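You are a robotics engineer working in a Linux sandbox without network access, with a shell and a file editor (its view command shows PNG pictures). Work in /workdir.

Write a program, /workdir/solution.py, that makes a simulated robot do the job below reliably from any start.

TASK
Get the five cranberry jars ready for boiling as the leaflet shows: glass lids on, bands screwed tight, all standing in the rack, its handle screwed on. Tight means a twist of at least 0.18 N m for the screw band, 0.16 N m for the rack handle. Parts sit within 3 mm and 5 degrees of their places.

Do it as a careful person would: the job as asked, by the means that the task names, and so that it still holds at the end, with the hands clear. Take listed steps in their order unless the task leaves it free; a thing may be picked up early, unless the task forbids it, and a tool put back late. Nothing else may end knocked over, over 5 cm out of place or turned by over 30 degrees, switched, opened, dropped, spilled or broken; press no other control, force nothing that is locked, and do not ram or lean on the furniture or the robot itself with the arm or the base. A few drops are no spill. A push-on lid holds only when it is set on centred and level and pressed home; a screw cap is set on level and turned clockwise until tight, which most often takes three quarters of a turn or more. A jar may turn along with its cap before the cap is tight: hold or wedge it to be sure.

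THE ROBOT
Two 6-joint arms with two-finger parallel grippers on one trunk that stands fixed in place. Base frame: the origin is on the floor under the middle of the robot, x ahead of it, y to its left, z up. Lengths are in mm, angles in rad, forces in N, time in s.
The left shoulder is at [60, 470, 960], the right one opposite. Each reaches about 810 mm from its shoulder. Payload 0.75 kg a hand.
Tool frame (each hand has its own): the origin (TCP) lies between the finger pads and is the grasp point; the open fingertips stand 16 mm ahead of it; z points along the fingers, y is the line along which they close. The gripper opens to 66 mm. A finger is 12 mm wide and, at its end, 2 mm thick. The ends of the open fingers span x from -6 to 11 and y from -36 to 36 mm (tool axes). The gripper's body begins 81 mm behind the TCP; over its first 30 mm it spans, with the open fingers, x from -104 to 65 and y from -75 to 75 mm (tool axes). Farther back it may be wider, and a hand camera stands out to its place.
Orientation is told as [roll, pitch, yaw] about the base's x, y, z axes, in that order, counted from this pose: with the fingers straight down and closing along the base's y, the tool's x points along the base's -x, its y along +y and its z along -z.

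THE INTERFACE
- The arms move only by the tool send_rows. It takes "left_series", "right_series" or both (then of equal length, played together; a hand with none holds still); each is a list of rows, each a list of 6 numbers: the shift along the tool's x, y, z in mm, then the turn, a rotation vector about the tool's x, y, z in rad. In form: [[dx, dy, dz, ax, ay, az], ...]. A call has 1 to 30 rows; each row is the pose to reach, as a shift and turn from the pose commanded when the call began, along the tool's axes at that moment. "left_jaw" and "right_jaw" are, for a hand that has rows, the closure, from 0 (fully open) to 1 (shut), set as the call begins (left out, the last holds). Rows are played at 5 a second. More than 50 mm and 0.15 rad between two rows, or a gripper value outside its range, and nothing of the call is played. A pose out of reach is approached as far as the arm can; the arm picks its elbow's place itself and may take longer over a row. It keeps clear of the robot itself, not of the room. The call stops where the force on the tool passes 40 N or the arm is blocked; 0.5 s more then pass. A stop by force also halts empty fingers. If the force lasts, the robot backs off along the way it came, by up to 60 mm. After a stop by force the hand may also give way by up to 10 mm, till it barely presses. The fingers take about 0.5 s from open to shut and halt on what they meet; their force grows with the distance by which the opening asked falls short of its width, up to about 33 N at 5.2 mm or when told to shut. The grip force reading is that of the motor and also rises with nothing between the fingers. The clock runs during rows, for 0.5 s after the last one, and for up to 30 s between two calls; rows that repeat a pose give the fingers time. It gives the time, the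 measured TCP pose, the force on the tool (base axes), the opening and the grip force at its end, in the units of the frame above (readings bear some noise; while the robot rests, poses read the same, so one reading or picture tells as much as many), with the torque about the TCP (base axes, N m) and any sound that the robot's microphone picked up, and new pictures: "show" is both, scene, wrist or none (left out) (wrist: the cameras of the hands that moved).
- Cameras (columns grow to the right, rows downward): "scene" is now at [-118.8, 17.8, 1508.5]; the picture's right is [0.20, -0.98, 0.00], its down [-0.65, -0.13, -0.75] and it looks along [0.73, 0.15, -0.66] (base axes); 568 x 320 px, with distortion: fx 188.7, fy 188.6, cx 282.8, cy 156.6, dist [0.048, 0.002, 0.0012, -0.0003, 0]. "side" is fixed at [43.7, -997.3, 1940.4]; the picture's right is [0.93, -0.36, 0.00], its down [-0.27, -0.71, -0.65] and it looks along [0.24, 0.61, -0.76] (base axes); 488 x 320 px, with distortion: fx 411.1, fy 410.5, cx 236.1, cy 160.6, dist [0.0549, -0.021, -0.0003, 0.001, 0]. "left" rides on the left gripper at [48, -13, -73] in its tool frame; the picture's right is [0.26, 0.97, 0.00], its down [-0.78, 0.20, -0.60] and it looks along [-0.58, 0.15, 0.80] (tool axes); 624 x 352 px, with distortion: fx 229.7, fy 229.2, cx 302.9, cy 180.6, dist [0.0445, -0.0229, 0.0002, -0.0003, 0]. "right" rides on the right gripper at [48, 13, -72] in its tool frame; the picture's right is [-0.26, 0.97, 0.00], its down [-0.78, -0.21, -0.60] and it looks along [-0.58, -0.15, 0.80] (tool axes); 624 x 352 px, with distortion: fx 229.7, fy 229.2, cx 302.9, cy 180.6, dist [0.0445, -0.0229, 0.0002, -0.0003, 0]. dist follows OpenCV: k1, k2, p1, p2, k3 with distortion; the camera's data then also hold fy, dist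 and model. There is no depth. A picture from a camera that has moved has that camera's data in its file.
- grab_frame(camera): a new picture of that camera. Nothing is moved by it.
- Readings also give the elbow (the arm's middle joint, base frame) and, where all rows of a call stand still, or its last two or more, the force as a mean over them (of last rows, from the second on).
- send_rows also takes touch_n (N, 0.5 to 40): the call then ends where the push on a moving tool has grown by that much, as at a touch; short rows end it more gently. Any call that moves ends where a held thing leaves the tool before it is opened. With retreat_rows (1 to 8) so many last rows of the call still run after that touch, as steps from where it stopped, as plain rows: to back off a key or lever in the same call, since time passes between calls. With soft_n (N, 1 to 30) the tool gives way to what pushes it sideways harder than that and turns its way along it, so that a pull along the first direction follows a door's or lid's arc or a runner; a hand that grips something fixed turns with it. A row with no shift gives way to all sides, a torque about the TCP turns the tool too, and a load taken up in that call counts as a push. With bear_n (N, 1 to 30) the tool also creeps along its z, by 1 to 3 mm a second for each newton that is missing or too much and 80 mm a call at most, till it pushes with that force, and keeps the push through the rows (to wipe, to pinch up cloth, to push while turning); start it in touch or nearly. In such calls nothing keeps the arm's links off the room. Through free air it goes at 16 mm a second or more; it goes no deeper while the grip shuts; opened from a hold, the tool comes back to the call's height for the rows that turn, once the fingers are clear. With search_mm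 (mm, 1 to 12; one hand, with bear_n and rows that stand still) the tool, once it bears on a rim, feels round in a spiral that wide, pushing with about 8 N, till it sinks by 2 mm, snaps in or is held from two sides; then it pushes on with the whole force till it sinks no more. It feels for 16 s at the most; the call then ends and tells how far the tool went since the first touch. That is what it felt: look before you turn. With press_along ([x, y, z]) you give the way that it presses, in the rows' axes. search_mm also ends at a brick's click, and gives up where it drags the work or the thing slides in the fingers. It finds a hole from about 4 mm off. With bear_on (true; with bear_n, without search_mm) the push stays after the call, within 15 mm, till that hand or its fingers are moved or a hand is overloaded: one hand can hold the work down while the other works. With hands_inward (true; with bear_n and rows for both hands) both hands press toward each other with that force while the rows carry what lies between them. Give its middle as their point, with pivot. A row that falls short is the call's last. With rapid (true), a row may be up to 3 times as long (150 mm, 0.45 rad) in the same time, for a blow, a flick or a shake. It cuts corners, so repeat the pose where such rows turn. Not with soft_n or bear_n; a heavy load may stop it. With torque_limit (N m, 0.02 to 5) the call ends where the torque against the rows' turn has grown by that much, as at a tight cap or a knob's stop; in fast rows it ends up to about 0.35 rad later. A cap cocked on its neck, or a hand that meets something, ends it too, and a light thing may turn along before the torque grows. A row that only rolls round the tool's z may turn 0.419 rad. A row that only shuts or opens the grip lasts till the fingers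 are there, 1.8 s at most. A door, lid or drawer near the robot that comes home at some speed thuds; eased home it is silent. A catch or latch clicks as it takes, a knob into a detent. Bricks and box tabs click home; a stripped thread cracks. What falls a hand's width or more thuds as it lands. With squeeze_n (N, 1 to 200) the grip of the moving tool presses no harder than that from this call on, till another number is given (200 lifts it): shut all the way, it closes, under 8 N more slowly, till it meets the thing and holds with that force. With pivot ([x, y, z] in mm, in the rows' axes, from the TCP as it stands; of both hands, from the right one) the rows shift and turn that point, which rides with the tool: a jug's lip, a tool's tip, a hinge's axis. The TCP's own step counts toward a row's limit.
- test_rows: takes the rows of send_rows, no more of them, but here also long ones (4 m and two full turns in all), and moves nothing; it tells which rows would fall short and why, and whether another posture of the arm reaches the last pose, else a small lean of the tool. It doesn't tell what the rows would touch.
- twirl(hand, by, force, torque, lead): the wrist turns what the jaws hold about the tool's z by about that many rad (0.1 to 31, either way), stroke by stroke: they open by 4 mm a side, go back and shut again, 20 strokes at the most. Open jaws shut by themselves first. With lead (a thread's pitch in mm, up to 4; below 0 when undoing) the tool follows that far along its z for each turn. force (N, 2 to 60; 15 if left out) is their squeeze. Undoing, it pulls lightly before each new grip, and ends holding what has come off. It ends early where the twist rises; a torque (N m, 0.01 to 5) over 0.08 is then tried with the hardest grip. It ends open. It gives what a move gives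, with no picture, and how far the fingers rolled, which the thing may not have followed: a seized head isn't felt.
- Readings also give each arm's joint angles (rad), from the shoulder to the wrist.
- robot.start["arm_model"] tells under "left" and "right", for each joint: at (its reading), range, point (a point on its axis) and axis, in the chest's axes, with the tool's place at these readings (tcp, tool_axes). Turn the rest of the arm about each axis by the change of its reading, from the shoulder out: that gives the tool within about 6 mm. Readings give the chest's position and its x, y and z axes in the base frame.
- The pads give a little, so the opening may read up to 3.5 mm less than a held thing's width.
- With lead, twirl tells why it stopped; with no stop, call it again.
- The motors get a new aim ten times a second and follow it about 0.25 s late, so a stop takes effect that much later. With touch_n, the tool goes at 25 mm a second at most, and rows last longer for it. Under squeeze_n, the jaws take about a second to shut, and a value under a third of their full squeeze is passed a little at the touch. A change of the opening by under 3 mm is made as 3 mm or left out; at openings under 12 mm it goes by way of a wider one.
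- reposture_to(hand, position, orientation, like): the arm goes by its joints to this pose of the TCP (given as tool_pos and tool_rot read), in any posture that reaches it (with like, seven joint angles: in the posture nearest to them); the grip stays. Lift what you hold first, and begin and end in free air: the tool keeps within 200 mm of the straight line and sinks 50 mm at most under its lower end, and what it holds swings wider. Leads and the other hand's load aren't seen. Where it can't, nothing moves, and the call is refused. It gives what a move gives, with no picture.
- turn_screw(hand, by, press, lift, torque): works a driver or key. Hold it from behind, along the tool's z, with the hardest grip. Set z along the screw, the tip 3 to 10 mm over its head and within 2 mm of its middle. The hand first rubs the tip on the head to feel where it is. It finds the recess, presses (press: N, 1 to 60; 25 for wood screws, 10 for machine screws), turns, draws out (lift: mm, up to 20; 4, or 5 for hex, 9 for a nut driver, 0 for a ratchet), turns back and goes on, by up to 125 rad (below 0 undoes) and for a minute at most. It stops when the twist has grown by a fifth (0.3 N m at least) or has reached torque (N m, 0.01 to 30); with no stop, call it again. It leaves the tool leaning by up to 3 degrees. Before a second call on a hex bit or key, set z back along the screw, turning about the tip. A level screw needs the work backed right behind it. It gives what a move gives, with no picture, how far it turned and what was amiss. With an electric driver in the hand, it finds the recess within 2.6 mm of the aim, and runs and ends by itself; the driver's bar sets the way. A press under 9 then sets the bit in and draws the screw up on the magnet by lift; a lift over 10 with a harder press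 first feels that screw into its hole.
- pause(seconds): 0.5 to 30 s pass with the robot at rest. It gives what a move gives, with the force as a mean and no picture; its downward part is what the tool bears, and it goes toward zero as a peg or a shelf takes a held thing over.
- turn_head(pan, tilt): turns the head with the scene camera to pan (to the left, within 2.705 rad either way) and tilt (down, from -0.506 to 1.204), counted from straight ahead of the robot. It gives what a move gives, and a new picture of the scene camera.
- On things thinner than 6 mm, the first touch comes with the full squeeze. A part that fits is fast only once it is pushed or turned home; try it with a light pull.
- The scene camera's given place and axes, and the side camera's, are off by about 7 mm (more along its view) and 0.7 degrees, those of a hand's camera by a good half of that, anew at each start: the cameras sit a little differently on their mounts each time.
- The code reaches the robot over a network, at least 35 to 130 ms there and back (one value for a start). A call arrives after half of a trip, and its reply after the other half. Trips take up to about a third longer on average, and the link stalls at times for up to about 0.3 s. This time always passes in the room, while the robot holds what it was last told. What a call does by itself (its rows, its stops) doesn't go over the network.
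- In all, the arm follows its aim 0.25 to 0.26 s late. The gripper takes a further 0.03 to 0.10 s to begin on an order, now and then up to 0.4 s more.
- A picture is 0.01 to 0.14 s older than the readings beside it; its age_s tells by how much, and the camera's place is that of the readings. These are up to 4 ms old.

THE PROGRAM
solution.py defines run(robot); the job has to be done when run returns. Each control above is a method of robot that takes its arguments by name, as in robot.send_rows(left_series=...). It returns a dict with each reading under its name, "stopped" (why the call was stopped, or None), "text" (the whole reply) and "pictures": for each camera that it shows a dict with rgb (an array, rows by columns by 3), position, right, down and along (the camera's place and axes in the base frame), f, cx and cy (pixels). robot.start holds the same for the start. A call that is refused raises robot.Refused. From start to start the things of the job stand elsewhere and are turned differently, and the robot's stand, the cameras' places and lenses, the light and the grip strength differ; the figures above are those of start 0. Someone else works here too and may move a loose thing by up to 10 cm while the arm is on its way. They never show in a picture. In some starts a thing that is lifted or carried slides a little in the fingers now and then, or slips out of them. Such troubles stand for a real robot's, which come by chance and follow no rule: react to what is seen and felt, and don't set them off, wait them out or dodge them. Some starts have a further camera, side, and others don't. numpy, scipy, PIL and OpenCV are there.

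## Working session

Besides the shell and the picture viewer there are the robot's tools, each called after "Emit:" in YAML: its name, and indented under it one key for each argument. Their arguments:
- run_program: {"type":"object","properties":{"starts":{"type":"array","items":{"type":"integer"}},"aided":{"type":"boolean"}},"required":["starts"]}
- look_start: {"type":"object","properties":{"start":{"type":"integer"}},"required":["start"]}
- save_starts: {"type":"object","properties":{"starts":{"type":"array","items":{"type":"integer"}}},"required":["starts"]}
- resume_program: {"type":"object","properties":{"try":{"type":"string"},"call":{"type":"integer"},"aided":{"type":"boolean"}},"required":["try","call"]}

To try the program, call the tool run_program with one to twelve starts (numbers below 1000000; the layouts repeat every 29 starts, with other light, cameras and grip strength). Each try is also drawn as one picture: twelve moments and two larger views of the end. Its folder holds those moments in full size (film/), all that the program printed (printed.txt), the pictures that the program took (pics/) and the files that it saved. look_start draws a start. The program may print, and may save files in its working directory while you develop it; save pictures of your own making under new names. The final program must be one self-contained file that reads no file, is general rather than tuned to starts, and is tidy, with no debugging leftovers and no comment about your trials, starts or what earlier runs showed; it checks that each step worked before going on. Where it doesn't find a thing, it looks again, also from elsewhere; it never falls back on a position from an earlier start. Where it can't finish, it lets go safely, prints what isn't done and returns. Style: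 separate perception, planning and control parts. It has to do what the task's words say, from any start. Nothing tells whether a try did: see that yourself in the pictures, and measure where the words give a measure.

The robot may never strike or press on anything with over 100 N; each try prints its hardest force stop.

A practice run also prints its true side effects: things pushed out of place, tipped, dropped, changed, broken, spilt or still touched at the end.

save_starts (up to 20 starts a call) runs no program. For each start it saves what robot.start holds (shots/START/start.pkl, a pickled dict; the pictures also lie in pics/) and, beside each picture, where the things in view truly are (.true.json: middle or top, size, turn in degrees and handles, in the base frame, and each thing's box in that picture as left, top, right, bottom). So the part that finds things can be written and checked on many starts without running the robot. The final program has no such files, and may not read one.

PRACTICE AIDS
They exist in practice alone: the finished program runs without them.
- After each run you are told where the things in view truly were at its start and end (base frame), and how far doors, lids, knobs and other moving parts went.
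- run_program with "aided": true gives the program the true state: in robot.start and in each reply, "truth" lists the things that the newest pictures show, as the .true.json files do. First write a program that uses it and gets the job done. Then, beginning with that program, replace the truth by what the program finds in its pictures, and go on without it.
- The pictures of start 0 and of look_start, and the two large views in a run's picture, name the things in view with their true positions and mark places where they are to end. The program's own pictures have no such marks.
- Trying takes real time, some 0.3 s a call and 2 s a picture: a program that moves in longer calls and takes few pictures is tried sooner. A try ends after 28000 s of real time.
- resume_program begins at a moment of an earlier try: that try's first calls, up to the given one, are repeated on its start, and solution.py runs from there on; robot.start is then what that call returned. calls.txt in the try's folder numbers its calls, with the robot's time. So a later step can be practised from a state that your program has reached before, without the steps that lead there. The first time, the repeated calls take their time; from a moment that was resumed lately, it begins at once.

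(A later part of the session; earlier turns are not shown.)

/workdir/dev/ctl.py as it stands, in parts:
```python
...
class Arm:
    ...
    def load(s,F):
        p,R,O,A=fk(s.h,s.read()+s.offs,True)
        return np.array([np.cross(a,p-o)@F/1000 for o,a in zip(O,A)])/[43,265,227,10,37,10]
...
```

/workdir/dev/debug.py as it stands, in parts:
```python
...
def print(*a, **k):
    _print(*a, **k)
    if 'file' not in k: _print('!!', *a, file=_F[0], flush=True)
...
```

```bash
cd /workdir && python3 -c "
import pickle,numpy as np,re,glob
for f in sorted(glob.glob('runs/017*/log.pkl')):
    L=pickle.load(open(f,'rb'))
    for i,(t,kw,r) in enumerate(L):
        ls=[l for l in r['text'].split('\n') if not re.match(r'(clock|left_|right_|chest|head)',l)]
        ls=[l for l in ls if l and 'picture' not in l[:12]]
        if i and any('reach' in l or 'stopped' in l or 'sound' in l or 'heard' in l for l in ls):
            s='left' if 'left_series' in kw else 'right'
            print(f[9:16],i,t[-40:],r[s+'_tool_pos'],' | '.join(ls)[:230])
" | cut -c1-330; python3 -c "
import pickle
L=pickle.load(open('/workdir/runs/017_start1/log.pkl','rb'))
print(L[51][2]['text']); print(L[72][2]['text']); print(L[72][2].keys())"
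```

```text
start1/ 51 bring_part.insert.sink [226.6, -22.0, 805.8] left hand out of reach, approached as far as the arm can: row 3 (row 3: the arm would meet the robot's body; short by 6.0 mm and 0.0 rad) | left joints allow a turn about the tool's z of: [2.967, -2.967]
start1/ 60 bring_part.insert.sink [226.1, -21.0, 805.7] left hand out of reach, approached as far as the arm can: row 2 (row 2: the arm would meet the robot's body; short by 5.0 mm and 0.0 rad) | left joints allow a turn about the tool's z of: [2.967, -2.967]
start1/ 72 bring_part.insert.aim_at_well.look [519.3, 327.3, 838.1] left joints allow a turn about the tool's z of: [2.618, -3.316] | stopped in row 5 (left hand): the held thing left the tool; the commanded pose is now the measured one
start1/ 309 free_hands.set_aside.move [251.8, -164.2, 777.7] right hand out of reach, approached as far as the arm can: row 3 (row 3: the arm would meet the robot's body; short by 6.0 mm and 0.017 rad) | right joints allow a turn about the tool's z of: [1.571, 0.0]
start1/ 311 free_hands.set_aside.let_go [245.4, -174.1, 776.8] right hand out of reach, approached as far as the arm can: row 2 (row 2: the arm would meet the robot's body; short by 10.0 mm and 0.0 rad) | right joints allow a turn about the tool's z of: [1.92, 0.0]
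start1/ 591 free_hands.set_aside.move [259.8, -147.8, 778.5] right joints allow a turn about the tool's z of: [2.967, -3.142] | stops so far: 1, the hardest at 40 N | stopped in row 6 (right hand): the force on the tool passed its limit at 40 N (the readings are from after the stop); the co
start2/ 256 bring_part.insert.sink [299.3, -58.9, 848.1] right joints allow a turn about the tool's z of: [2.967, -2.967] | stops so far: 1, the hardest at 43 N | stopped in row 8 (right hand): the force on the tool passed its limit at 43 N (the readings are from after the stop); the co
start22 44 bring_part.insert.aim_at_well.look [491.7, 234.8, 839.3] left joints allow a turn about the tool's z of: [2.793, -3.142] | stopped in row 6 (left hand): the held thing left the tool; the commanded pose is now the measured one
start22 224 bring_part.insert.sink [355.1, -47.9, 845.0] right joints allow a turn about the tool's z of: [3.142, -2.793] | stops so far: 1, the hardest at 40 N | stopped in row 6 (right hand): the force on the tool passed its limit at 40 N (the readings are from after the stop); the co
start22 242 bring_part.insert [354.3, -46.5, 846.2] right joints allow a turn about the tool's z of: [3.142, -2.793] | stops so far: 2, the hardest at 45 N | stopped in row 3 (right hand): the force on the tool passed its limit at 45 N (the readings are from after the stop); the co
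start3/ 207 bring_part.insert.sink [373.6, -13.4, 846.9] right joints allow a turn about the tool's z of: [3.142, -2.967] | stops so far: 1, the hardest at 40 N | stopped in row 7 (right hand): the force on the tool passed its limit at 40 N (the readings are from after the stop); the co
start3/ 229 bring_part.insert.sink [371.7, -13.9, 847.4] right joints allow a turn about the tool's z of: [2.967, -2.967] | stops so far: 2, the hardest at 40 N | stopped in row 7 (right hand): the force on the tool passed its limit at 40 N (the readings are from after the stop); the co
start3/ 257 bring_part.insert.sink [376.8, -10.5, 844.6] right joints allow a turn about the tool's z of: [2.967, -2.967] | stops so far: 3, the hardest at 41 N | stopped in row 7 (right hand): the force on the tool passed its limit at 41 N (the readings are from after the stop); the co
start3/ 303 free_hands.set_aside.move [250.0, -163.5, 766.7] right hand out of reach, approached as far as the arm can: row 5 (row 5: the arm would meet the robot's body; short by 6.0 mm and 0.0 rad) | right joints allow a turn about the tool's z of: [1.571, 0.0] | stops so far: 3, the hard
start3/ 339 bring_part.insert [307.4, -61.5, 848.0] right joints allow a turn about the tool's z of: [2.967, -2.967] | stops so far: 4, the hardest at 42 N | stopped in row 3 (right hand): the force on the tool passed its limit at 42 N (the readings are from after the stop); the co
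start3/ 357 bring_part.insert [315.0, -59.4, 846.9] right joints allow a turn about the tool's z of: [2.967, -3.142] | stops so far: 5, the hardest at 43 N | stopped in row 3 (right hand): the force on the tool passed its limit at 43 N (the readings are from after the stop); the co
start3/ 368 bring_part.insert.sink [308.8, -62.1, 847.7] right joints allow a turn about the tool's z of: [2.967, -3.142] | stops so far: 6, the hardest at 43 N | stopped in row 6 (right hand): the force on the tool passed its limit at 42 N (the readings are from after the stop); the co
clock: 106.3
left_tool_pos: [226.6, -22.0, 805.8]
left_tool_rot: [0.044, -0.071, -1.285]
left_wrist_force: [-0.4, 0.2, 0.1]
left_wrist_torque: [0.08, 0.0, -0.07]
left_grip_width: 52.4
left_grasp_force: 32.6
left_joint angles: [1.26, 0.712, 0.0, 1.356, -0.049, 1.002, 0.002]
left_elbow: [133.8, 240.0, 1148.1]
left hand out of reach, approached as far as the arm can: row 3 (row 3: the arm would meet the robot's body; short by 6.0 mm and 0.0 rad)
right_tool_pos: [287.0, -442.5, 1016.6]
right_tool_rot: [0.005, 0.012, 0.129]
right_wrist_force: [-0.3, -0.3, 1.0]
right_wrist_torque: [0.01, 0.02, -0.04]
right_grip_width: 66.0
right_grasp_force: 0.0
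right_joint angles: [0.115, -0.414, 0.0, 2.124, 0.005, 1.443, -0.016]
right_elbow: [-5.0, -478.0, 1259.0]
left joints allow a turn about the tool's z of: [2.967, -2.967]
chest position: [0.1, 0.1, 959.9]
chest axes: [[1.0, 0.0, 0.0], [0.0, 1.0, 0.0], [0.0, 0.0, 1.0]]
head pan, tilt: [0.414, 0.822]
clock: 136.4
left_tool_pos: [519.3, 327.3, 838.1]
left_tool_rot: [0.045, -0.042, -0.644]
left_wrist_force: [-0.6, 0.0, 0.3]
left_wrist_torque: [0.03, 0.0, 0.0]
left_grip_width: 0.0
left_grasp_force: 25.5
left_joint angles: [0.312, 0.553, 0.0, 1.527, -0.035, 1.007, -0.312]
left_elbow: [258.0, 406.1, 1183.9]
right_tool_pos: [287.0, -442.5, 1016.6]
right_tool_rot: [0.007, 0.012, 0.129]
right_wrist_force: [-0.1, -0.5, 0.0]
right_wrist_torque: [0.02, 0.01, -0.01]
right_grip_width: 66.0
right_grasp_force: 0.1
right_joint angles: [0.115, -0.414, 0.0, 2.124, 0.005, 1.443, -0.016]
right_elbow: [-6.0, -477.9, 1259.0]
left joints allow a turn about the tool's z of: [2.618, -3.316]
chest position: [0.1, 0.1, 959.9]
chest axes: [[1.0, 0.0, 0.0], [0.0, 1.0, 0.0], [0.0, 0.0, 1.0]]
head pan, tilt: [0.414, 0.822]
stopped in row 5 (left hand): the held thing left the tool; the commanded pose is now the measured one
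dict_keys(['stopped', 'text', 'clock', 'left_tool_pos', 'left_tool_rot', 'left_wrist_force', 'left_wrist_torque', 'left_grip_width', 'left_grasp_force', 'left_joint angles', 'left_elbow', 'right_tool_pos', 'right_tool_rot', 'right_wrist_force', 'right_wrist_torque', 'right_grip_width', 'right_grasp_force', 'right_joint angles', 'right_elbow', "left joints allow a turn about the tool's z of", 'chest position', 'chest axes', 'head pan, tilt', 'stopped in row 5 (left hand)', 'truth', 'pictures'])
```

```bash
cd /workdir && cat > dev/tr.sh <<'E'
#!/bin/bash
# dev/tr.sh RUN from to : compact trace
awk -v a=$2 -v b=$3 '{ if ($1 ~ /^[0-9]+$/) n=$1; if (n>=a && n<=b) print }' /workdir/runs/$1/trace.txt | grep -v -E '\.trim n|^    rack' | sed -E 's/ t[0-9]+\([0-9]+\) / /; s/bring_part\.//; s/ +/ /g; s/\[ /[/g; s/ \]/]/g; s/\. / /g; s/\.\]/]/g; s/0\.([0-9]{2,3})/.\1/g; s/ q6 [-0-9.]+//; s/ n[0-9]+ tip//' | cut -c1-190
E
chmod +x dev/tr.sh; dev/tr.sh 017_start1 78 135 | grep -v -E 'take\.'
```

```text
78 l insert.aim_at_well.look [355.4 -30.5 832.6] z(.015 -.007) F [-6 10 -3] Tz -.06 w 52.9 PIC 
 held jar [3.8 0 53.3] ax(-.021 -.000) m.00 -> jar [4 -0.2 52.5] ax(-.028 .004) m.57 | true [360.0, -30.0, 826.0] tilt 0 est [356.1 -30.9 829.4]
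79 l insert [361.6 -27 811.2] z(.021 -.012) F [-0 -1 -0] Tz .07 w 52.9 
 trim off [0.6 -1.2 15.2]
84 l insert.sink [359.9 -27.1 797.9] z(.011 -.009) F [0 -2 -1] Tz .04 w 52.9 
 sink off [-0 1 0.5]
85 l insert.sink [359.9 -27.4 789.6] z(.011 -.009) F [-2 1 8] Tz .02 w 52.9 
 sink off [-0.1 0.7 3.7]
86 l let_go.grip [360.6 -29.3 788.4] z(.015 -.018) F [1 -1 2] Tz 0.0 w 66.0 
87 l let_go [359 -26.8 834.3] z(.004 -.006) F [-0 0 -3] Tz .03 w 66.0 PIC 
 part 4 jar [359.8 -27 751.9] ax(.015 .000) m.52 rel [-1.5 0.5 1] | true [365.0, -26.0, 783.0] tilt 0
88 l fetch.look [613.8 381 839.3] z(-.002 .006) F [-9 1 0] Tz .04 w 66.0 PIC 
 measure jar [616.6 376.3 751] ax(.000 .000) m.60 | true [623.0, 375.0, 785.0] tilt 0
 trim off [0.7 -0.4 0.1]
92 l insert.aim_at_well.look [261.7 62.6 831.2] z(-.003 -.001) F [-2 5 -1] Tz .03 w 52.4 PIC 
 held jar [4.1 0 53.1] ax(.002 .000) m.00 -> jar [4.3 -0.4 52.5] ax(-.014 .010) m.66 | true [266.0, 65.0, 826.0] tilt 0 est [261.7 62.6 827.8]
93 l insert [262.8 65.6 812.2] z(.017 -.003) F [1 -0 -1] Tz -.02 w 52.4 
 trim off [-0.6 0.2 20.9]
98 l insert.sink [261.8 62.6 795.8] z(.014 -.009) F [-0 1 -1] Tz -.04 w 52.4 
 sink off [0.2 -1.2 -1.5]
99 l insert.sink [261.1 63.9 788.8] z(.010 .000) F [-1 3 4] Tz -.02 w 52.4 
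 sink off [-0.6 0.5 3]
100 l let_go.grip [261.1 63.8 788] z(.010 .000) F [-1 2 1] Tz -.05 w 66.0 
101 l let_go [261.2 64 836.3] z(.010 -.001) F [-0 -0 -3] Tz -.02 w 66.0 PIC 
 part 1 jar [260.4 65.4 750.6] ax(.019 -.018) m.59 rel [-1.2 1.1 -0.7] | true [266.0, 67.0, 783.0] tilt 0
102 l fetch.look [528.5 459.8 837.1] z(-.001 .002) F [-6 0 0] Tz -.05 w 66.0 PIC 
 measure jar [528.9 462.2 751] ax(.000 .000) m.48 | true [535.0, 461.0, 785.0] tilt 0
 trim off [-0.4 -0.9 4.9]
 sink off [-1.3 0.3 -1.3]
106 l insert.aim_at_well.look [341.2 54.9 830.3] z(.001 .003) F [-3 4 -2] Tz 0.0 w 53.1 PIC 
 held jar [2.5 0 51.8] ax(.004 .000) m.00 -> jar [2.7 -0 50.9] ax(-.007 .002) m.54 | true [346.0, 55.0, 826.0] tilt 0 est [342 53.8 828.6]
107 l insert [345.6 57.7 809.3] z(.001 .007) F [-3 3 -1] Tz .02 w 53.1 
 trim off [0.1 0.4 20.6]
110 l insert.sink [344.9 55 797.7] z(-.007 -.004) F [-1 2 0] Tz .04 w 53.1 
 sink off [0.7 -0.5 1]
111 l insert.sink [344.8 55.2 787.6] z(-.015 .003) F [-5 6 4] Tz .02 w 53.1 
 sink off [0.3 -0 2.4]
112 l let_go.grip [344.1 56.1 784.8] z(-.017 .006) F [-3 4 0] Tz .01 w 66.0 
113 l let_go [346.1 53.8 835.4] z(-.013 -.002) F [1 -1 -3] Tz .04 w 66.0 PIC 
 part 0 jar [343.8 55.4 751.4] ax(.029 -.010) m.62 rel [-1.2 0.9 -0.1] | true [349.0, 57.0, 783.0] tilt 0
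114 l take_arm.park [286.3 440.8 1000.1] z(-.014 .007) F [-1 -1 -3] Tz -.05 w 66.0 
115 r fetch.look [530.7 -93.1 815.4] z(.107 .075) F [-8 -7 -1] Tz -.06 w 66.0 PIC 
 measure lid [530.5 -89 751] ax(.000 .000) m.89 | true [535.0, -89.0, 757.0] tilt 0
 trim off [0.4 0.6 3.3]
 sink off [0.2 0.2 0.2]
120 r insert.aim_at_well.look [408.7 -53.5 871.7] z(.059 .090) F [5 7 -0] Tz -.05 w 46.9 PIC 
 held lid [5.1 0 23.1] ax(-.112 .000) m.00 -> lid [4.7 -0.2 22.4] ax(-.121 -.000) m.75 | true [413.0, -54.0, 870.0] tilt 0 est [408.8 -53.7 870.4]
 part 4 jar [360.3 -26.4 751] ax(-.001 -.002) m.55 rel [-0.1 0 0] | true [365.0, -26.0, 783.0] tilt 0
121 r insert [361.9 -26.8 830.5] z(.078 .102) F [-0 2 1] Tz .02 w 46.9 
 trim off [0.7 -0.1 6.1]
126 r insert.sink [360.3 -25.3 818.9] z(.066 .099) F [-3 -6 5] Tz 0.0 w 46.9 
 sink off [0.1 0.9 1.6]
127 r let_go.grip [361.2 -24.5 819.2] z(.069 .103) F [2 3 0] Tz .01 w 66.0 
128 r let_go [358.3 -27 864.7] z(.062 .102) F [0 0 -3] Tz .01 w 66.0 PIC 
 part 4 lid [361 -24.8 811.4] ax(.002 -.002) m.60 rel [0.2 0.7 -1.4] | true [365.0, -25.0, 817.0] tilt 0
129 r fetch.look [599.5 -99.2 802.7] z(.393 .276) F [0 1 2] Tz -.08 w 66.0 PIC 
 measure lid [619.5 -89.1 751] ax(.000 .000) m.86 | true [623.0, -89.0, 757.0] tilt 0
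 trim off [0.8 1.1 4.6]
 sink off [1.8 0.4 1.1]
 sink off [-1.3 -1.2 -2.7]
135 r insert.aim_at_well.look [386.5 18 868.9] z(.230 .413) F [5 6 -2] Tz .05 w 46.9 PIC 
 held lid [5.1 0 21.3] ax(-.467 .000) m.00 -> lid [4.7 -0.3 21] ax(-.455 .004) m.81 | true [391.0, 19.0, 869.0] tilt 1 est [387.6 19.5 869.3]
```

```bash
cd /workdir && cat > dev/ev.py <<'E'
# dev/ev.py RUN : when did things in the rack change (truth)
import pickle,sys,numpy as np
for run in sys.argv[1:]:
    L=pickle.load(open(f'/workdir/runs/{run}/log.pkl','rb')); last={}; print('==',run)
    for i,(t,kw,r) in enumerate(L):
        if not r.get('pictures') : continue
        for x in r.get('truth',[]):
            k=x.get('id',x['name']); c=np.array(x['centre'])
            if i==0: pass
            key=x['name']
            if x['tilt']>=3 and (key,tuple(np.round(c/3))) not in last:
                last[(key,tuple(np.round(c/3)))]=1; print(i,t[-32:],key,x['centre'],'tilt',x['tilt'])
E
python3 dev/ev.py 017_start1 017_start2 017_start3 017_start22 | head -90; grep -h '!!' runs/017_start1/trace.txt | uniq -c
```

```text
== 017_start1
136 _at_well.keep_track_of_rack.look glass sealing lid [294.0, -11.0, 991.0] tilt 28
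144 ing_part.insert.aim_at_well.look glass sealing lid [391.0, 22.0, 863.0] tilt 4
145 _at_well.keep_track_of_rack.look glass sealing lid [292.0, -11.0, 988.0] tilt 34
192 ing_part.insert.aim_at_well.look glass sealing lid [394.0, 19.0, 850.0] tilt 5
214 ing_part.insert.aim_at_well.look glass sealing lid [393.0, 16.0, 841.0] tilt 3
265 ing_part.insert.aim_at_well.look glass sealing lid [386.0, 17.0, 833.0] tilt 3
311 free_hands.set_aside.let_go glass sealing lid [244.0, -163.0, 751.0] tilt 180
311 free_hands.set_aside.let_go cranberry jar [360.0, -196.0, 772.0] tilt 90
327 _at_well.keep_track_of_rack.look glass sealing lid [296.0, -14.0, 986.0] tilt 12
328 _at_well.keep_track_of_rack.look glass sealing lid [369.0, -7.0, 989.0] tilt 4
334 _at_well.keep_track_of_rack.look glass sealing lid [293.0, -12.0, 988.0] tilt 13
335 _at_well.keep_track_of_rack.look glass sealing lid [371.0, -9.0, 986.0] tilt 6
382 ing_part.insert.aim_at_well.look glass sealing lid [401.0, 19.0, 846.0] tilt 3
384 _at_well.keep_track_of_rack.look glass sealing lid [374.0, -11.0, 991.0] tilt 5
413 ing_part.insert.aim_at_well.look glass sealing lid [388.0, 26.0, 845.0] tilt 3
442 ing_part.insert.aim_at_well.look glass sealing lid [404.0, 9.0, 827.0] tilt 4
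443 _at_well.keep_track_of_rack.look glass sealing lid [292.0, -8.0, 991.0] tilt 10
444 _at_well.keep_track_of_rack.look glass sealing lid [370.0, -11.0, 993.0] tilt 3
458 free_hands.set_aside.let_go glass sealing lid [243.0, -163.0, 752.0] tilt 180
458 free_hands.set_aside.let_go cranberry jar [367.0, -187.0, 771.0] tilt 90
466 _at_well.keep_track_of_rack.look glass sealing lid [292.0, -9.0, 988.0] tilt 6
497 ing_part.insert.aim_at_well.look glass sealing lid [391.0, 28.0, 831.0] tilt 5
499 _at_well.keep_track_of_rack.look glass sealing lid [375.0, -7.0, 989.0] tilt 3
527 ing_part.insert.aim_at_well.look glass sealing lid [405.0, 16.0, 820.0] tilt 4
528 _at_well.keep_track_of_rack.look glass sealing lid [292.0, -5.0, 989.0] tilt 8
549 ing_part.insert.aim_at_well.look glass sealing lid [390.0, 29.0, 831.0] tilt 5
576 ing_part.insert.aim_at_well.look glass sealing lid [324.0, 90.0, 798.0] tilt 69
576 ing_part.insert.aim_at_well.look cranberry jar [345.0, 65.0, 786.0] tilt 69
578 _at_well.keep_track_of_rack.look glass sealing lid [373.0, -12.0, 985.0] tilt 3
593 free_hands.set_aside.let_go glass sealing lid [268.0, -150.0, 760.0] tilt 31
== 017_start2
71 _at_well.keep_track_of_rack.look cranberry jar [288.0, 26.0, 983.0] tilt 6
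263 ing_part.insert.aim_at_well.look glass sealing lid [340.0, -77.0, 804.0] tilt 60
263 ing_part.insert.aim_at_well.look cranberry jar [310.0, -71.0, 788.0] tilt 60
263 ing_part.insert.aim_at_well.look screw band [343.0, -77.0, 807.0] tilt 60
263 ing_part.insert.aim_at_well.look screw band [348.0, -89.0, 851.0] tilt 3
286 ing_part.insert.aim_at_well.look glass sealing lid [334.0, -78.0, 789.0] tilt 85
286 ing_part.insert.aim_at_well.look cranberry jar [301.0, -67.0, 787.0] tilt 85
286 ing_part.insert.aim_at_well.look screw band [337.0, -79.0, 791.0] tilt 85
287 _at_well.keep_track_of_rack.look screw band [286.0, -13.0, 997.0] tilt 3
288 _at_well.keep_track_of_rack.look screw band [365.0, -10.0, 1000.0] tilt 4
289 _at_well.keep_track_of_rack.look screw band [286.0, 71.0, 995.0] tilt 13
313 bring_part.let_go glass sealing lid [334.0, -80.0, 790.0] tilt 82
313 bring_part.let_go screw band [336.0, -81.0, 792.0] tilt 82
313 bring_part.let_go screw band [289.0, 12.0, 759.0] tilt 180
== 017_start3
66 _at_well.keep_track_of_rack.look cranberry jar [374.0, 18.0, 989.0] tilt 5
124 _at_well.keep_track_of_rack.look glass sealing lid [294.0, -15.0, 989.0] tilt 31
125 _at_well.keep_track_of_rack.look glass sealing lid [371.0, -12.0, 986.0] tilt 24
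186 ing_part.insert.aim_at_well.look screw band [416.0, -39.0, 852.0] tilt 5
187 _at_well.keep_track_of_rack.look screw band [291.0, -11.0, 997.0] tilt 3
266 ing_part.insert.aim_at_well.look cranberry jar [380.0, -23.0, 787.0] tilt 63
266 ing_part.insert.aim_at_well.look glass sealing lid [404.0, -43.0, 801.0] tilt 63
266 ing_part.insert.aim_at_well.look screw band [406.0, -45.0, 803.0] tilt 63
266 ing_part.insert.aim_at_well.look screw band [418.0, -46.0, 845.0] tilt 13
267 _at_well.keep_track_of_rack.look screw band [290.0, -8.0, 1001.0] tilt 14
268 _at_well.keep_track_of_rack.look screw band [374.0, -10.0, 1000.0] tilt 6
288 ing_part.insert.aim_at_well.look cranberry jar [377.0, -17.0, 787.0] tilt 85
288 ing_part.insert.aim_at_well.look glass sealing lid [410.0, -32.0, 789.0] tilt 91
288 ing_part.insert.aim_at_well.look screw band [411.0, -32.0, 790.0] tilt 85
289 _at_well.keep_track_of_rack.look screw band [290.0, -10.0, 1000.0] tilt 13
305 free_hands.set_aside.let_go glass sealing lid [411.0, -31.0, 789.0] tilt 90
305 free_hands.set_aside.let_go screw band [412.0, -31.0, 790.0] tilt 85
318 bring_part.let_go screw band [412.0, -31.0, 791.0] tilt 84
350 ing_part.insert.aim_at_well.look cranberry jar [377.0, -16.0, 787.0] tilt 84
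350 ing_part.insert.aim_at_well.look cranberry jar [308.0, -69.0, 787.0] tilt 11
350 ing_part.insert.aim_at_well.look glass sealing lid [315.0, -73.0, 821.0] tilt 11
350 ing_part.insert.aim_at_well.look screw band [314.0, -73.0, 825.0] tilt 11
350 ing_part.insert.aim_at_well.look screw band [343.0, -96.0, 840.0] tilt 4
351 _at_well.keep_track_of_rack.look screw band [296.0, -19.0, 991.0] tilt 3
352 _at_well.keep_track_of_rack.look screw band [373.0, -11.0, 1001.0] tilt 11
377 ing_part.insert.aim_at_well.look cranberry jar [313.0, -71.0, 787.0] tilt 75
377 ing_part.insert.aim_at_well.look glass sealing lid [339.0, -93.0, 795.0] tilt 75
377 ing_part.insert.aim_at_well.look screw band [341.0, -95.0, 798.0] tilt 75
377 ing_part.insert.aim_at_well.look screw band [357.0, -93.0, 838.0] tilt 25
378 _at_well.keep_track_of_rack.look glass sealing lid [334.0, -96.0, 798.0] tilt 67
378 _at_well.keep_track_of_rack.look screw band [335.0, -98.0, 801.0] tilt 67
378 _at_well.keep_track_of_rack.look screw band [289.0, -10.0, 1003.0] tilt 22
379 _at_well.keep_track_of_rack.look screw band [372.0, -13.0, 1004.0] tilt 14
407 ing_part.insert.aim_at_well.look cranberry jar [307.0, -72.0, 787.0] tilt 84
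407 ing_part.insert.aim_at_well.look glass sealing lid [323.0, -102.0, 789.0] tilt 84
407 ing_part.insert.aim_at_well.look screw band [325.0, -105.0, 791.0] tilt 84
407 ing_part.insert.aim_at_well.look screw band [357.0, -83.0, 870.0] tilt 22
408 _at_well.keep_track_of_rack.look screw band [291.0, -11.0, 1003.0] tilt 22
439 ing_part.insert.aim_at_well.look glass sealing lid [319.0, -104.0, 790.0] tilt 83
439 ing_part.insert.aim_at_well.look screw band [321.0, -107.0, 792.0] tilt 83
439 ing_part.insert.aim_at_well.look screw band [361.0, -84.0, 869.0] tilt 21
440 _at_well.keep_track_of_rack.look screw band [290.0, -10.0, 1005.0] tilt 21
473 bring_part.let_go glass sealing lid [320.0, -103.0, 789.0] tilt 84
      1 !! Once more, as the jar slipped out of the fingers
      1 !! Once more, as the lid does not sit right
      3 !! Once more, as the lid does not sink in
      5 !! Once more, as no loose lid was found
      1 !! Stopping, as no loose lid was found
      1 !! Not done: 2 lids to put on, 5 bands to put on, 5 bands to screw tight, 1 handle to screw on
```

```bash
cd /workdir && dev/tr.sh 017_start1 135 200 | cut -c1-170
```

```text
135 r insert.aim_at_well.look [386.5 18 868.9] z(.230 .413) F [5 6 -2] Tz .05 w 46.9 PIC 
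 held lid [5.1 0 21.3] ax(-.467 .000) m.00 -> lid [4.7 -0.3 21] ax(-.455 .004) m.81 | true [391.0, 19.0, 869.0] tilt 1 est [387.6 19.5 869.3]
136 r insert.aim_at_well.keep_track_of_rack.look [289.2 -12 991.8] z(-.004 .004) F [-4 -8 -3] Tz .05 w 46.9 PIC 
 part 0 jar [344.7 56 749.7] ax(.003 .006) m.58 rel [1 -1 0] | true [349.0, 57.0, 783.0] tilt 0
137 r insert [345 55.1 827.9] z(.204 .409) F [0 1 1] Tz .02 w 46.2 
 trim off [0.4 0.7 7.6]
142 r insert.sink [344.8 55.6 820.8] z(.203 .414) F [-2 -4 6] Tz .05 w 46.2 
 sink off [1.3 1.1 6.5]
143 r insert.shift.move [344.2 52.3 829.8] z(.198 .399) F [-0 0 -4] Tz .01 w 46.2 
144 r insert.aim_at_well.look [386.1 20.3 864.9] z(.206 .407) F [3 6 -2] Tz -.02 w 46.2 PIC 
 held lid [4.7 -0.3 21] ax(-.455 .004) m.81 -> lid [5 -0.3 22.8] ax(-.506 .004) m.82 | true [391.0, 22.0, 863.0] tilt 4 est [387.6 22.6 863.6]
145 r insert.aim_at_well.keep_track_of_rack.look [287.3 -12 992.3] z(.005 .002) F [-2 -8 -2] Tz .05 w 46.2 PIC 
 part 0 jar [344.7 55.9 749.4] ax(.006 .006) m.42 rel [1.3 -1.3 0] | true [350.0, 57.0, 783.0] tilt 0
146 r insert [341 53.7 827.7] z(.218 .446) F [-1 1 2] Tz -.03 w 46.2 
 trim off [-0.5 0.2 7.9]
148 r insert.sink [344.2 53.6 821] z(.232 .451) F [-2 -1 5] Tz .04 w 46.2 
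 sink off [1.2 0 5.4]
149 r insert.shift.move [343.2 50.6 830.3] z(.229 .435) F [-0 1 -4] Tz .04 w 46.2 
150 r insert [342.8 54.7 832] z(.212 .465) F [-0 1 2] Tz -.02 w 46.2 
 trim off [0.3 0.5 10.4]
154 r insert.sink [345.3 55.1 821.6] z(.224 .462) F [-5 -6 9] Tz .13 w 46.2 
 sink off [0.2 1.6 6]
155 r insert.shift.move [345.8 54.2 829.6] z(.219 .456) F [-1 1 -4] Tz .02 w 46.2 
156 r insert [344.5 54.5 831.2] z(.213 .461) F [-1 0 1] Tz -.05 w 46.2 
 trim off [0.4 -0.1 11.5]
161 r insert.sink [345.7 55.7 820.9] z(.210 .465) F [-3 -6 6] Tz .05 w 46.2 
 sink off [1.4 0.6 5.3]
162 r insert.sink [346 56 820.9] z(.211 .467) F [-3 -8 8] Tz .04 w 46.5 
 sink off [1.7 0.8 4.8]
163 r let_go.grip [346.2 55.9 821] z(.211 .466) F [1 1 1] Tz -.02 w 66.0 
164 r let_go [334.5 34.4 853.4] z(.202 .462) F [2 6 -1] Tz .03 w 66.0 PIC 
 part 0 None rel None 
!! Once more, as the lid does not sit right
165 r fetch.look [551 -251.3 808.3] z(.002 .001) F [0 1 2] Tz -.03 w 66.0 PIC 
 measure lid [547.3 -249.1 751] ax(.000 .000) m.96 | true [552.0, -249.0, 757.0] tilt 0
166 r fetch.pick_up.take.move [547 -249.2 762.2] z(.001 .000) F [1 1 2] Tz -.03 w 66.0 
 trim off [-0.3 -0.1 3.7]
167 r fetch.pick_up.take.sink [546.6 -248.7 759.1] z(.001 -.001) F [-0 0 1] Tz -.02 w 66.0 
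 sink off [-0.7 0.4 0.6]
168 r fetch.pick_up.take.grip [546.3 -248.8 758.6] z(.001 -.002) F [-4 -1 2] Tz -.04 w 47.6 
169 r insert.aim_at_well.look [338.9 -83.5 866.5] z(-.004 .000) F [1 2 -3] Tz -.04 w 47.6 PIC 
 held lid [3 0 22.8] ax(-.000 -.000) m.00 -> lid [2.8 -0.4 22.3] ax(-.002 -.002) m.61 | true [344.0, -83.0, 866.0] tilt 0 est [339.7 -82.8 865.4]
 part 3 jar [285.3 -67.3 750.7] ax(.005 -.003) m.43 rel [-0.6 -1 0] | true [290.0, -67.0, 783.0] tilt 0
170 r insert [285.9 -69.2 830.5] z(.004 -.003) F [-0 -1 1] Tz .04 w 47.6 
 trim off [-0.9 -1.3 9]
175 r insert.sink [285.3 -66.6 818.6] z(-.001 .002) F [-1 -2 5] Tz -.06 w 47.6 
 sink off [0.8 1.5 1.9]
176 r let_go.grip [285 -66.5 818.6] z(-.004 .001) F [0 0 0] Tz 0.0 w 65.8 
177 r let_go [285.6 -67.3 863.1] z(-.005 -.008) F [0 -1 -2] Tz -.05 w 65.8 PIC 
 part 3 lid [286 -65.7 810.7] ax(.003 .007) m.64 rel [-0.2 0.7 -2.3] | true [290.0, -66.0, 817.0] tilt 0
178 r fetch.look [619.7 -180.7 806.5] z(.284 .147) F [2 1 2] Tz .04 w 65.8 PIC 
 measure lid [633.1 -173.3 751] ax(.000 .000) m.87 | true [637.0, -173.0, 757.0] tilt 0
179 r fetch.pick_up.take.move [632.7 -172.7 763.4] z(.274 .148) F [-9 -4 1] Tz .07 w 65.8 
 trim off [-0.3 0.6 3.9]
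180 r fetch.pick_up.take.sink [635 -172.6 761.4] z(.283 .148) F [-5 -3 2] Tz .07 w 65.8 
 sink off [1.9 0.7 2]
181 r fetch.pick_up.take.sink [631.8 -173.4 758.2] z(.265 .144) F [-10 -5 2] Tz .11 w 65.8 
 sink off [-1.3 -0.2 -1.3]
182 r fetch.pick_up.take.grip [632.5 -173.1 758.2] z(.269 .144) F [-2 -2 2] Tz -.01 w 47.6 
183 r insert.aim_at_well.look [387.7 30.4 874.1] z(.153 .270) F [-5 -6 -1] Tz -.07 w 47.6 PIC 
 held lid [5.6 0 22.2] ax(-.304 .000) m.00 -> lid [4.2 -0.3 22.2] ax(-.296 .003) m.69 | true [392.0, 31.0, 873.0] tilt 1 est [388.7 31.7 873.3]
184 r insert.aim_at_well.keep_track_of_rack.look [290 -13.2 991.3] z(.006 .006) F [0 -0 -2] Tz .05 w 47.6 PIC 
 part 0 None rel None 
185 r insert [342.8 54.5 831.5] z(.132 .270) F [-1 1 4] Tz .04 w 47.6 
 trim off [0.6 1 13.3]
190 r insert.sink [345.4 58 831.3] z(.142 .284) F [-2 -1 16] Tz 0.0 w 47.6 
 sink off [1.9 3.7 16]
191 r insert.shift.move [345.3 56.3 831.6] z(.141 .277) F [-1 -0 3] Tz .02 w 47.6 
192 r insert.aim_at_well.look [389.8 18.6 850.9] z(.122 .219) F [-0 -0 -4] Tz -.05 w 47.6 PIC 
 held lid [4.2 -0.3 22.2] ax(-.296 .003) m.69 -> lid [4.2 -0.5 22.5] ax(-.310 .008) m.75 | true [394.0, 19.0, 850.0] tilt 5 est [391.1 19.9 849.7]
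 part 0 None rel None 
193 r insert [343.9 56.8 831.6] z(.145 .277) F [-0 -0 3] Tz .04 w 47.6 
 trim off [-0.3 0.7 11.3]
198 r insert.sink [344 56.8 831.2] z(.155 .272) F [-2 -7 13] Tz .09 w 47.6 
 sink off [0.7 1.8 14.1]
199 r insert.shift.move [343 54.8 832] z(.149 .260) F [-1 -0 -0] Tz .03 w 47.6 
200 r insert [344.9 55.7 831.2] z(.136 .278) F [-0 1 9] Tz -.06 w 47.6 
```

```bash
cd /workdir && grep -n '!!' runs/017_start2/trace.txt | head; dev/tr.sh 017_start2 160 264 | grep -v -E 'take\.|trim off' | cut -c1-170
```

```text
337:!! Once more, as the band does not sit right
366:!! Once more, as the band does not sit right
419:!! Once more, as the band does not sit right
569:!! Once more, as the band does not sit right
586:!! Once more, as no loose band was found
603:!! Once more, as no loose band was found
620:!! Once more, as no loose band was found
637:!! Once more, as no loose band was found
654:!! Once more, as no loose band was found
671:!! Once more, as no loose band was found
163 r insert.sink [253.4 66.2 825.3] z(.081 .214) F [-1 -5 6] Tz .01 w 46.2 
 sink off [0.8 0.8 5.2]
164 r insert.sink [253.4 66.8 825.1] z(.079 .217) F [-1 -5 10] Tz -.04 w 46.2 
 sink off [0.8 1.5 4.5]
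165 r let_go.grip [252.6 66.4 825.2] z(.076 .213) F [-2 -1 -0] Tz -.03 w 65.9 
166 r let_go [247.8 54.7 860.6] z(.068 .201) F [2 6 -2] Tz -.04 w 65.9 PIC 
 part 1 lid [254.8 67.9 809.8] ax(.020 .039) m.60 rel [0.7 1.3 -1.3] | true [252.0, 64.0, 817.0] tilt 0
167 r fetch.look [449.6 -139.6 805.9] z(.001 .008) F [1 -0 2] Tz -.03 w 65.9 PIC 
 measure band [448.8 -138.3 751] ax(.000 .000) m.88 | true [447.0, -139.0, 761.0] tilt 0
 sink off [-0.2 0 -0.1]
172 r insert.aim_at_well.look [414.3 -32.3 869.8] z(.007 .008) F [-6 -8 -1] Tz -.05 w 54.1 PIC 
 held band [4 0 20.8] ax(-.004 -.000) m.00 -> band [4.1 -0.1 19.8] ax(-.017 .002) m.70 | true [412.0, -33.0, 874.0] tilt 0 est [414.2 -32.5 874.9]
173 r insert.aim_at_well.keep_track_of_rack.look [288.8 -8.4 988.2] z(-.002 .004) F [1 0 -2] Tz .04 w 54.1 PIC 
 part 4 None rel None 
174 r insert [364.8 -17.6 832] z(.012 .015) F [-0 1 2] Tz -.04 w 53.4 
176 r insert.sink [362.9 -16.3 819.8] z(-.002 .013) F [-3 -5 6] Tz -.03 w 53.4 
 sink off [-0.8 0.6 2.2]
177 r insert.sink [363 -14.8 819.6] z(-.001 .020) F [-4 -2 10] Tz 0.0 w 53.4 
 sink off [-0.6 2.1 6.5]
178 r insert.shift.move [362.5 -17.7 828.5] z(-.007 -.003) F [-0 1 -5] Tz .04 w 53.4 
179 r insert.aim_at_well.look [417.8 -40.5 864.7] z(.009 .014) F [-6 -7 -3] Tz .04 w 53.4 PIC 
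 held band [4.1 -0.1 19.8] ax(-.017 .002) m.70 -> band [3.2 -0 17.5] ax(.019 .002) m.59 | true [416.0, -42.0, 872.0] tilt 1 est [418 -40.3 872.2]
 part 4 None rel None 
180 r insert [359.9 -17.8 831.7] z(-.008 -.007) F [1 0 -0] Tz .04 w 53.4 
183 r insert.sink [361.6 -16.4 814.8] z(-.002 -.021) F [-2 -3 4] Tz .02 w 53.4 
 sink off [-0.5 1.4 -1.2]
184 r insert.sink [361.7 -16.3 814.8] z(-.004 -.023) F [-4 -6 4] Tz .03 w 53.4 
 sink off [-0.4 1.6 3.3]
185 r let_go.grip [362.6 -18.3 810.4] z(-.000 -.035) F [-2 -4 -0] Tz 0.0 w 65.9 
186 r let_go [364.1 -15.6 861.6] z(.002 -.028) F [1 -0 -2] Tz -.01 w 65.9 PIC 
 part 4 None rel None 
!! Once more, as the band does not sit right
187 r take_arm.park [288 -439.7 1000.5] z(-.013 -.005) F [4 1 1] Tz -.04 w 65.9 
188 l fetch.look [449 237.3 803.1] z(-.003 .004) F [-4 3 0] Tz -.05 w 65.9 PIC 
 measure band [450.6 238 751] ax(.000 .000) m.90 | true [447.0, 239.0, 761.0] tilt 0
 sink off [-0.4 1.2 -0.8]
192 l insert.aim_at_well.look [388.8 85.1 866] z(.003 -.004) F [-6 5 1] Tz .09 w 55.4 PIC 
 held band [3 0 19.2] ax(-.002 -.000) m.00 -> band [2.8 0.1 18.8] ax(-.001 -.001) m.57 | true [386.0, 85.0, 872.0] tilt 0 est [389.5 84.3 872.2]
193 l insert.aim_at_well.keep_track_of_rack.look [287.1 20.9 992.6] z(.003 -.000) F [-3 7 -2] Tz -.02 w 55.4 PIC 
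 part 0 lid [338 60.8 809] ax(.000 .002) m.66 rel [-0.4 -1 0] | true [335.0, 62.0, 817.0] tilt 0
194 l insert [339.9 62.1 829.4] z(-.001 -.004) F [-0 -1 1] Tz .05 w 55.4 
199 l insert.sink [338.3 61.7 816.9] z(-.008 -.007) F [-0 0 2] Tz 0.0 w 55.4 
 sink off [0.8 -0 2.2]
200 l insert.sink [338.4 61.9 815.4] z(-.010 -.006) F [-3 4 8] Tz .03 w 55.4 
 sink off [0.9 0.2 5.2]
201 l let_go.grip [336.6 62.9 809.6] z(-.020 .002) F [-2 2 1] Tz -.02 w 65.9 
202 l let_go [336.5 63.4 856.2] z(-.024 .007) F [2 -3 -2] Tz .02 w 65.9 PIC 
 part 0 None rel None 
!! Once more, as the band does not sit right
203 l take_arm.park [287.5 440.4 998.5] z(-.012 .005) F [0 0 -2] Tz -.07 w 65.9 
204 r fetch.look [453 -228.4 811.5] z(.016 .002) F [-4 -3 1] Tz -.06 w 65.9 PIC 
 measure band [448.5 -224.6 751] ax(.000 .000) m.89 | true [447.0, -225.0, 761.0] tilt 0
 sink off [-1.1 0.2 -1.1]
208 r insert.aim_at_well.look [347.6 -84.9 865.9] z(-.001 -.005) F [-4 -5 1] Tz -.03 w 54.7 PIC 
 held band [2.8 0 19.9] ax(.000 -.000) m.00 -> band [3.1 0.1 18.6] ax(-.010 .001) m.64 | true [346.0, -85.0, 871.0] tilt 0 est [347.9 -84.1 872.3]
 part 3 None rel None 
209 r insert [296.7 -69.3 833.3] z(.005 .017) F [0 -1 1] Tz .03 w 54.2 
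214 r insert.sink [296.1 -66.2 826.5] z(-.001 .018) F [-3 -4 13] Tz -.03 w 54.2 
 sink off [0.7 2.6 8.1]
215 r insert.shift.move [295.2 -69.1 831.8] z(-.006 -.000) F [0 -0 -3] Tz .03 w 54.2 
216 r insert.aim_at_well.look [349.5 -86.4 866.9] z(.009 .011) F [-4 -4 -0] Tz -.02 w 54.2 PIC 
 held band [3.1 0.1 18.6] ax(-.010 .001) m.64 -> band [2.9 -0.2 17.4] ax(-.022 -.004) m.57 | true [349.0, -87.0, 873.0] tilt 2 est [350.2 -85.6 874.5]
 part 3 None rel None 
217 r insert [293.1 -70.1 831.2] z(.013 .015) F [0 -1 2] Tz 0.0 w 54.1 
222 r insert.sink [294.8 -66 826.9] z(.021 .027) F [-3 -5 13] Tz 0.1 w 54.1 
 sink off [-0.3 3.4 9.5]
223 r insert.shift.move [295.4 -65.8 832.3] z(.018 .016) F [1 -0 -3] Tz .05 w 54.1 
224 r insert [295.9 -68.6 831.9] z(.013 .020) F [0 0 1] Tz -.05 w 54.1 
226 r insert.sink [297.6 -68.4 826.3] z(.020 .020) F [-3 -5 16] Tz 0.0 w 53.9 
 sink off [0.7 0.9 8.8]
227 r insert.shift.move [297.3 -70.9 829.2] z(.014 .003) F [0 0 -3] Tz .03 w 53.9 
228 r insert [295.9 -69 830.9] z(.013 .019) F [-0 -1 1] Tz .03 w 54.1 
231 r insert.sink [295.2 -66 819.4] z(.008 .024) F [0 1 2] Tz .03 w 53.9 
 sink off [-0.8 1.8 2]
232 r insert.sink [295.2 -65.8 818.1] z(.010 .020) F [-3 -4 10] Tz .02 w 53.9 
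 sink off [-0.8 2 5.2]
233 r let_go.grip [293.5 -68.9 810.4] z(.004 -.001) F [-1 -3 1] Tz -.03 w 65.9 
234 r let_go [294.9 -66.6 859.7] z(.007 .006) F [-1 0 -2] Tz .01 w 65.9 PIC 
 part 3 None rel None 
!! Once more, as the band does not sit right
235 r fetch.look [447.3 -314.4 806.6] z(.004 -.000) F [0 1 1] Tz -.05 w 65.9 PIC 
 measure band [448.1 -310.7 751] ax(.000 .000) m.90 | true [447.0, -311.0, 761.0] tilt 0
 sink off [-0.9 -0.4 -0.8]
239 r insert.aim_at_well.look [348.1 -82.3 867.9] z(-.006 -.003) F [-3 -3 0] Tz -.06 w 54.9 PIC 
 held band [2.6 0 20] ax(.007 -.000) m.00 -> band [2.7 -0 19.1] ax(.001 .003) m.68 | true [347.0, -83.0, 872.0] tilt 0 est [348.7 -81.3 873.8]
 part 3 None rel None 
240 r insert [295.7 -65.9 836.2] z(-.005 .002) F [-0 -2 7] Tz 0.0 w 54.9 
241 r insert.sink [297.7 -62.7 832.5] z(.004 .015) F [-2 -8 23] Tz .04 w 54.1 
 sink off [1.9 3.2 14.7]
242 r insert.shift.move [297.2 -63.6 832.4] z(.000 .009) F [-0 -1 0] Tz .04 w 54.1 
243 r insert.aim_at_well.look [348.7 -85.5 856.2] z(-.016 -.022) F [-3 -5 -0] Tz -.06 w 54.1 PIC 
 held band [2.7 -0 19.1] ax(.001 .003) m.68 -> band [4.8 0.1 14.6] ax(-.024 .001) m.66 | true [347.0, -87.0, 865.0] tilt 2 est [348.3 -85.8 866.6]
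 part 3 None rel None 
244 r insert [296.3 -63.6 832.3] z(.013 .026) F [-1 -1 12] Tz .05 w 54.1 
249 r insert.sink [300.3 -56.1 832.6] z(.036 .045) F [-5 -7 26] Tz 0.0 w 54.1 
 sink off [3.1 7.9 19]
250 r insert.shift.move [300.6 -55.8 832.7] z(.036 .040) F [-4 -6 12] Tz .01 w 54.1 
251 r insert [299.4 -57.7 832.2] z(.022 .039) F [-0 3 31] Tz .01 w 54.1 
256 r insert.sink [298.7 -62.5 833.1] z(.035 .007) F [-0 0 4] Tz .01 w 53.9 STOP stopped in row 8 (right hand): the force on the tool passed its limit at 43 N (the readin
 sink off [-0.2 1.5 19.5]
257 r insert.shift.move [299.4 -61.4 839.9] z(.038 .014) F [0 0 -2] Tz 0.0 w 53.9 
258 r insert [298.3 -61.2 832.7] z(.013 .026) F [-1 -1 11] Tz -0.1 w 53.9 
261 r insert.sink [299.3 -60 832.7] z(.018 .031) F [-7 -9 28] Tz -.19 w 53.9 
 sink off [1.3 2.4 19.1]
262 r insert.shift.move [300 -59.3 833.1] z(.015 .026) F [-5 -5 14] Tz -.14 w 53.9 
263 r insert.aim_at_well.look [350.3 -86.9 841.7] z(.003 -.002) F [-3 -2 0] Tz -.03 w 53.9 PIC 
 held band [4.8 0.1 14.6] ax(-.024 .001) m.66 -> band [5.1 0.1 14.4] ax(-.068 -.001) m.60 | true [348.0, -89.0, 851.0] tilt 3 est [349.9 -87.4 852.2]
 part 3 None rel None 
264 r insert [298.7 -61.6 824.6] z(.028 .055) F [0 -0 3] Tz -.02 w 53.9 
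```

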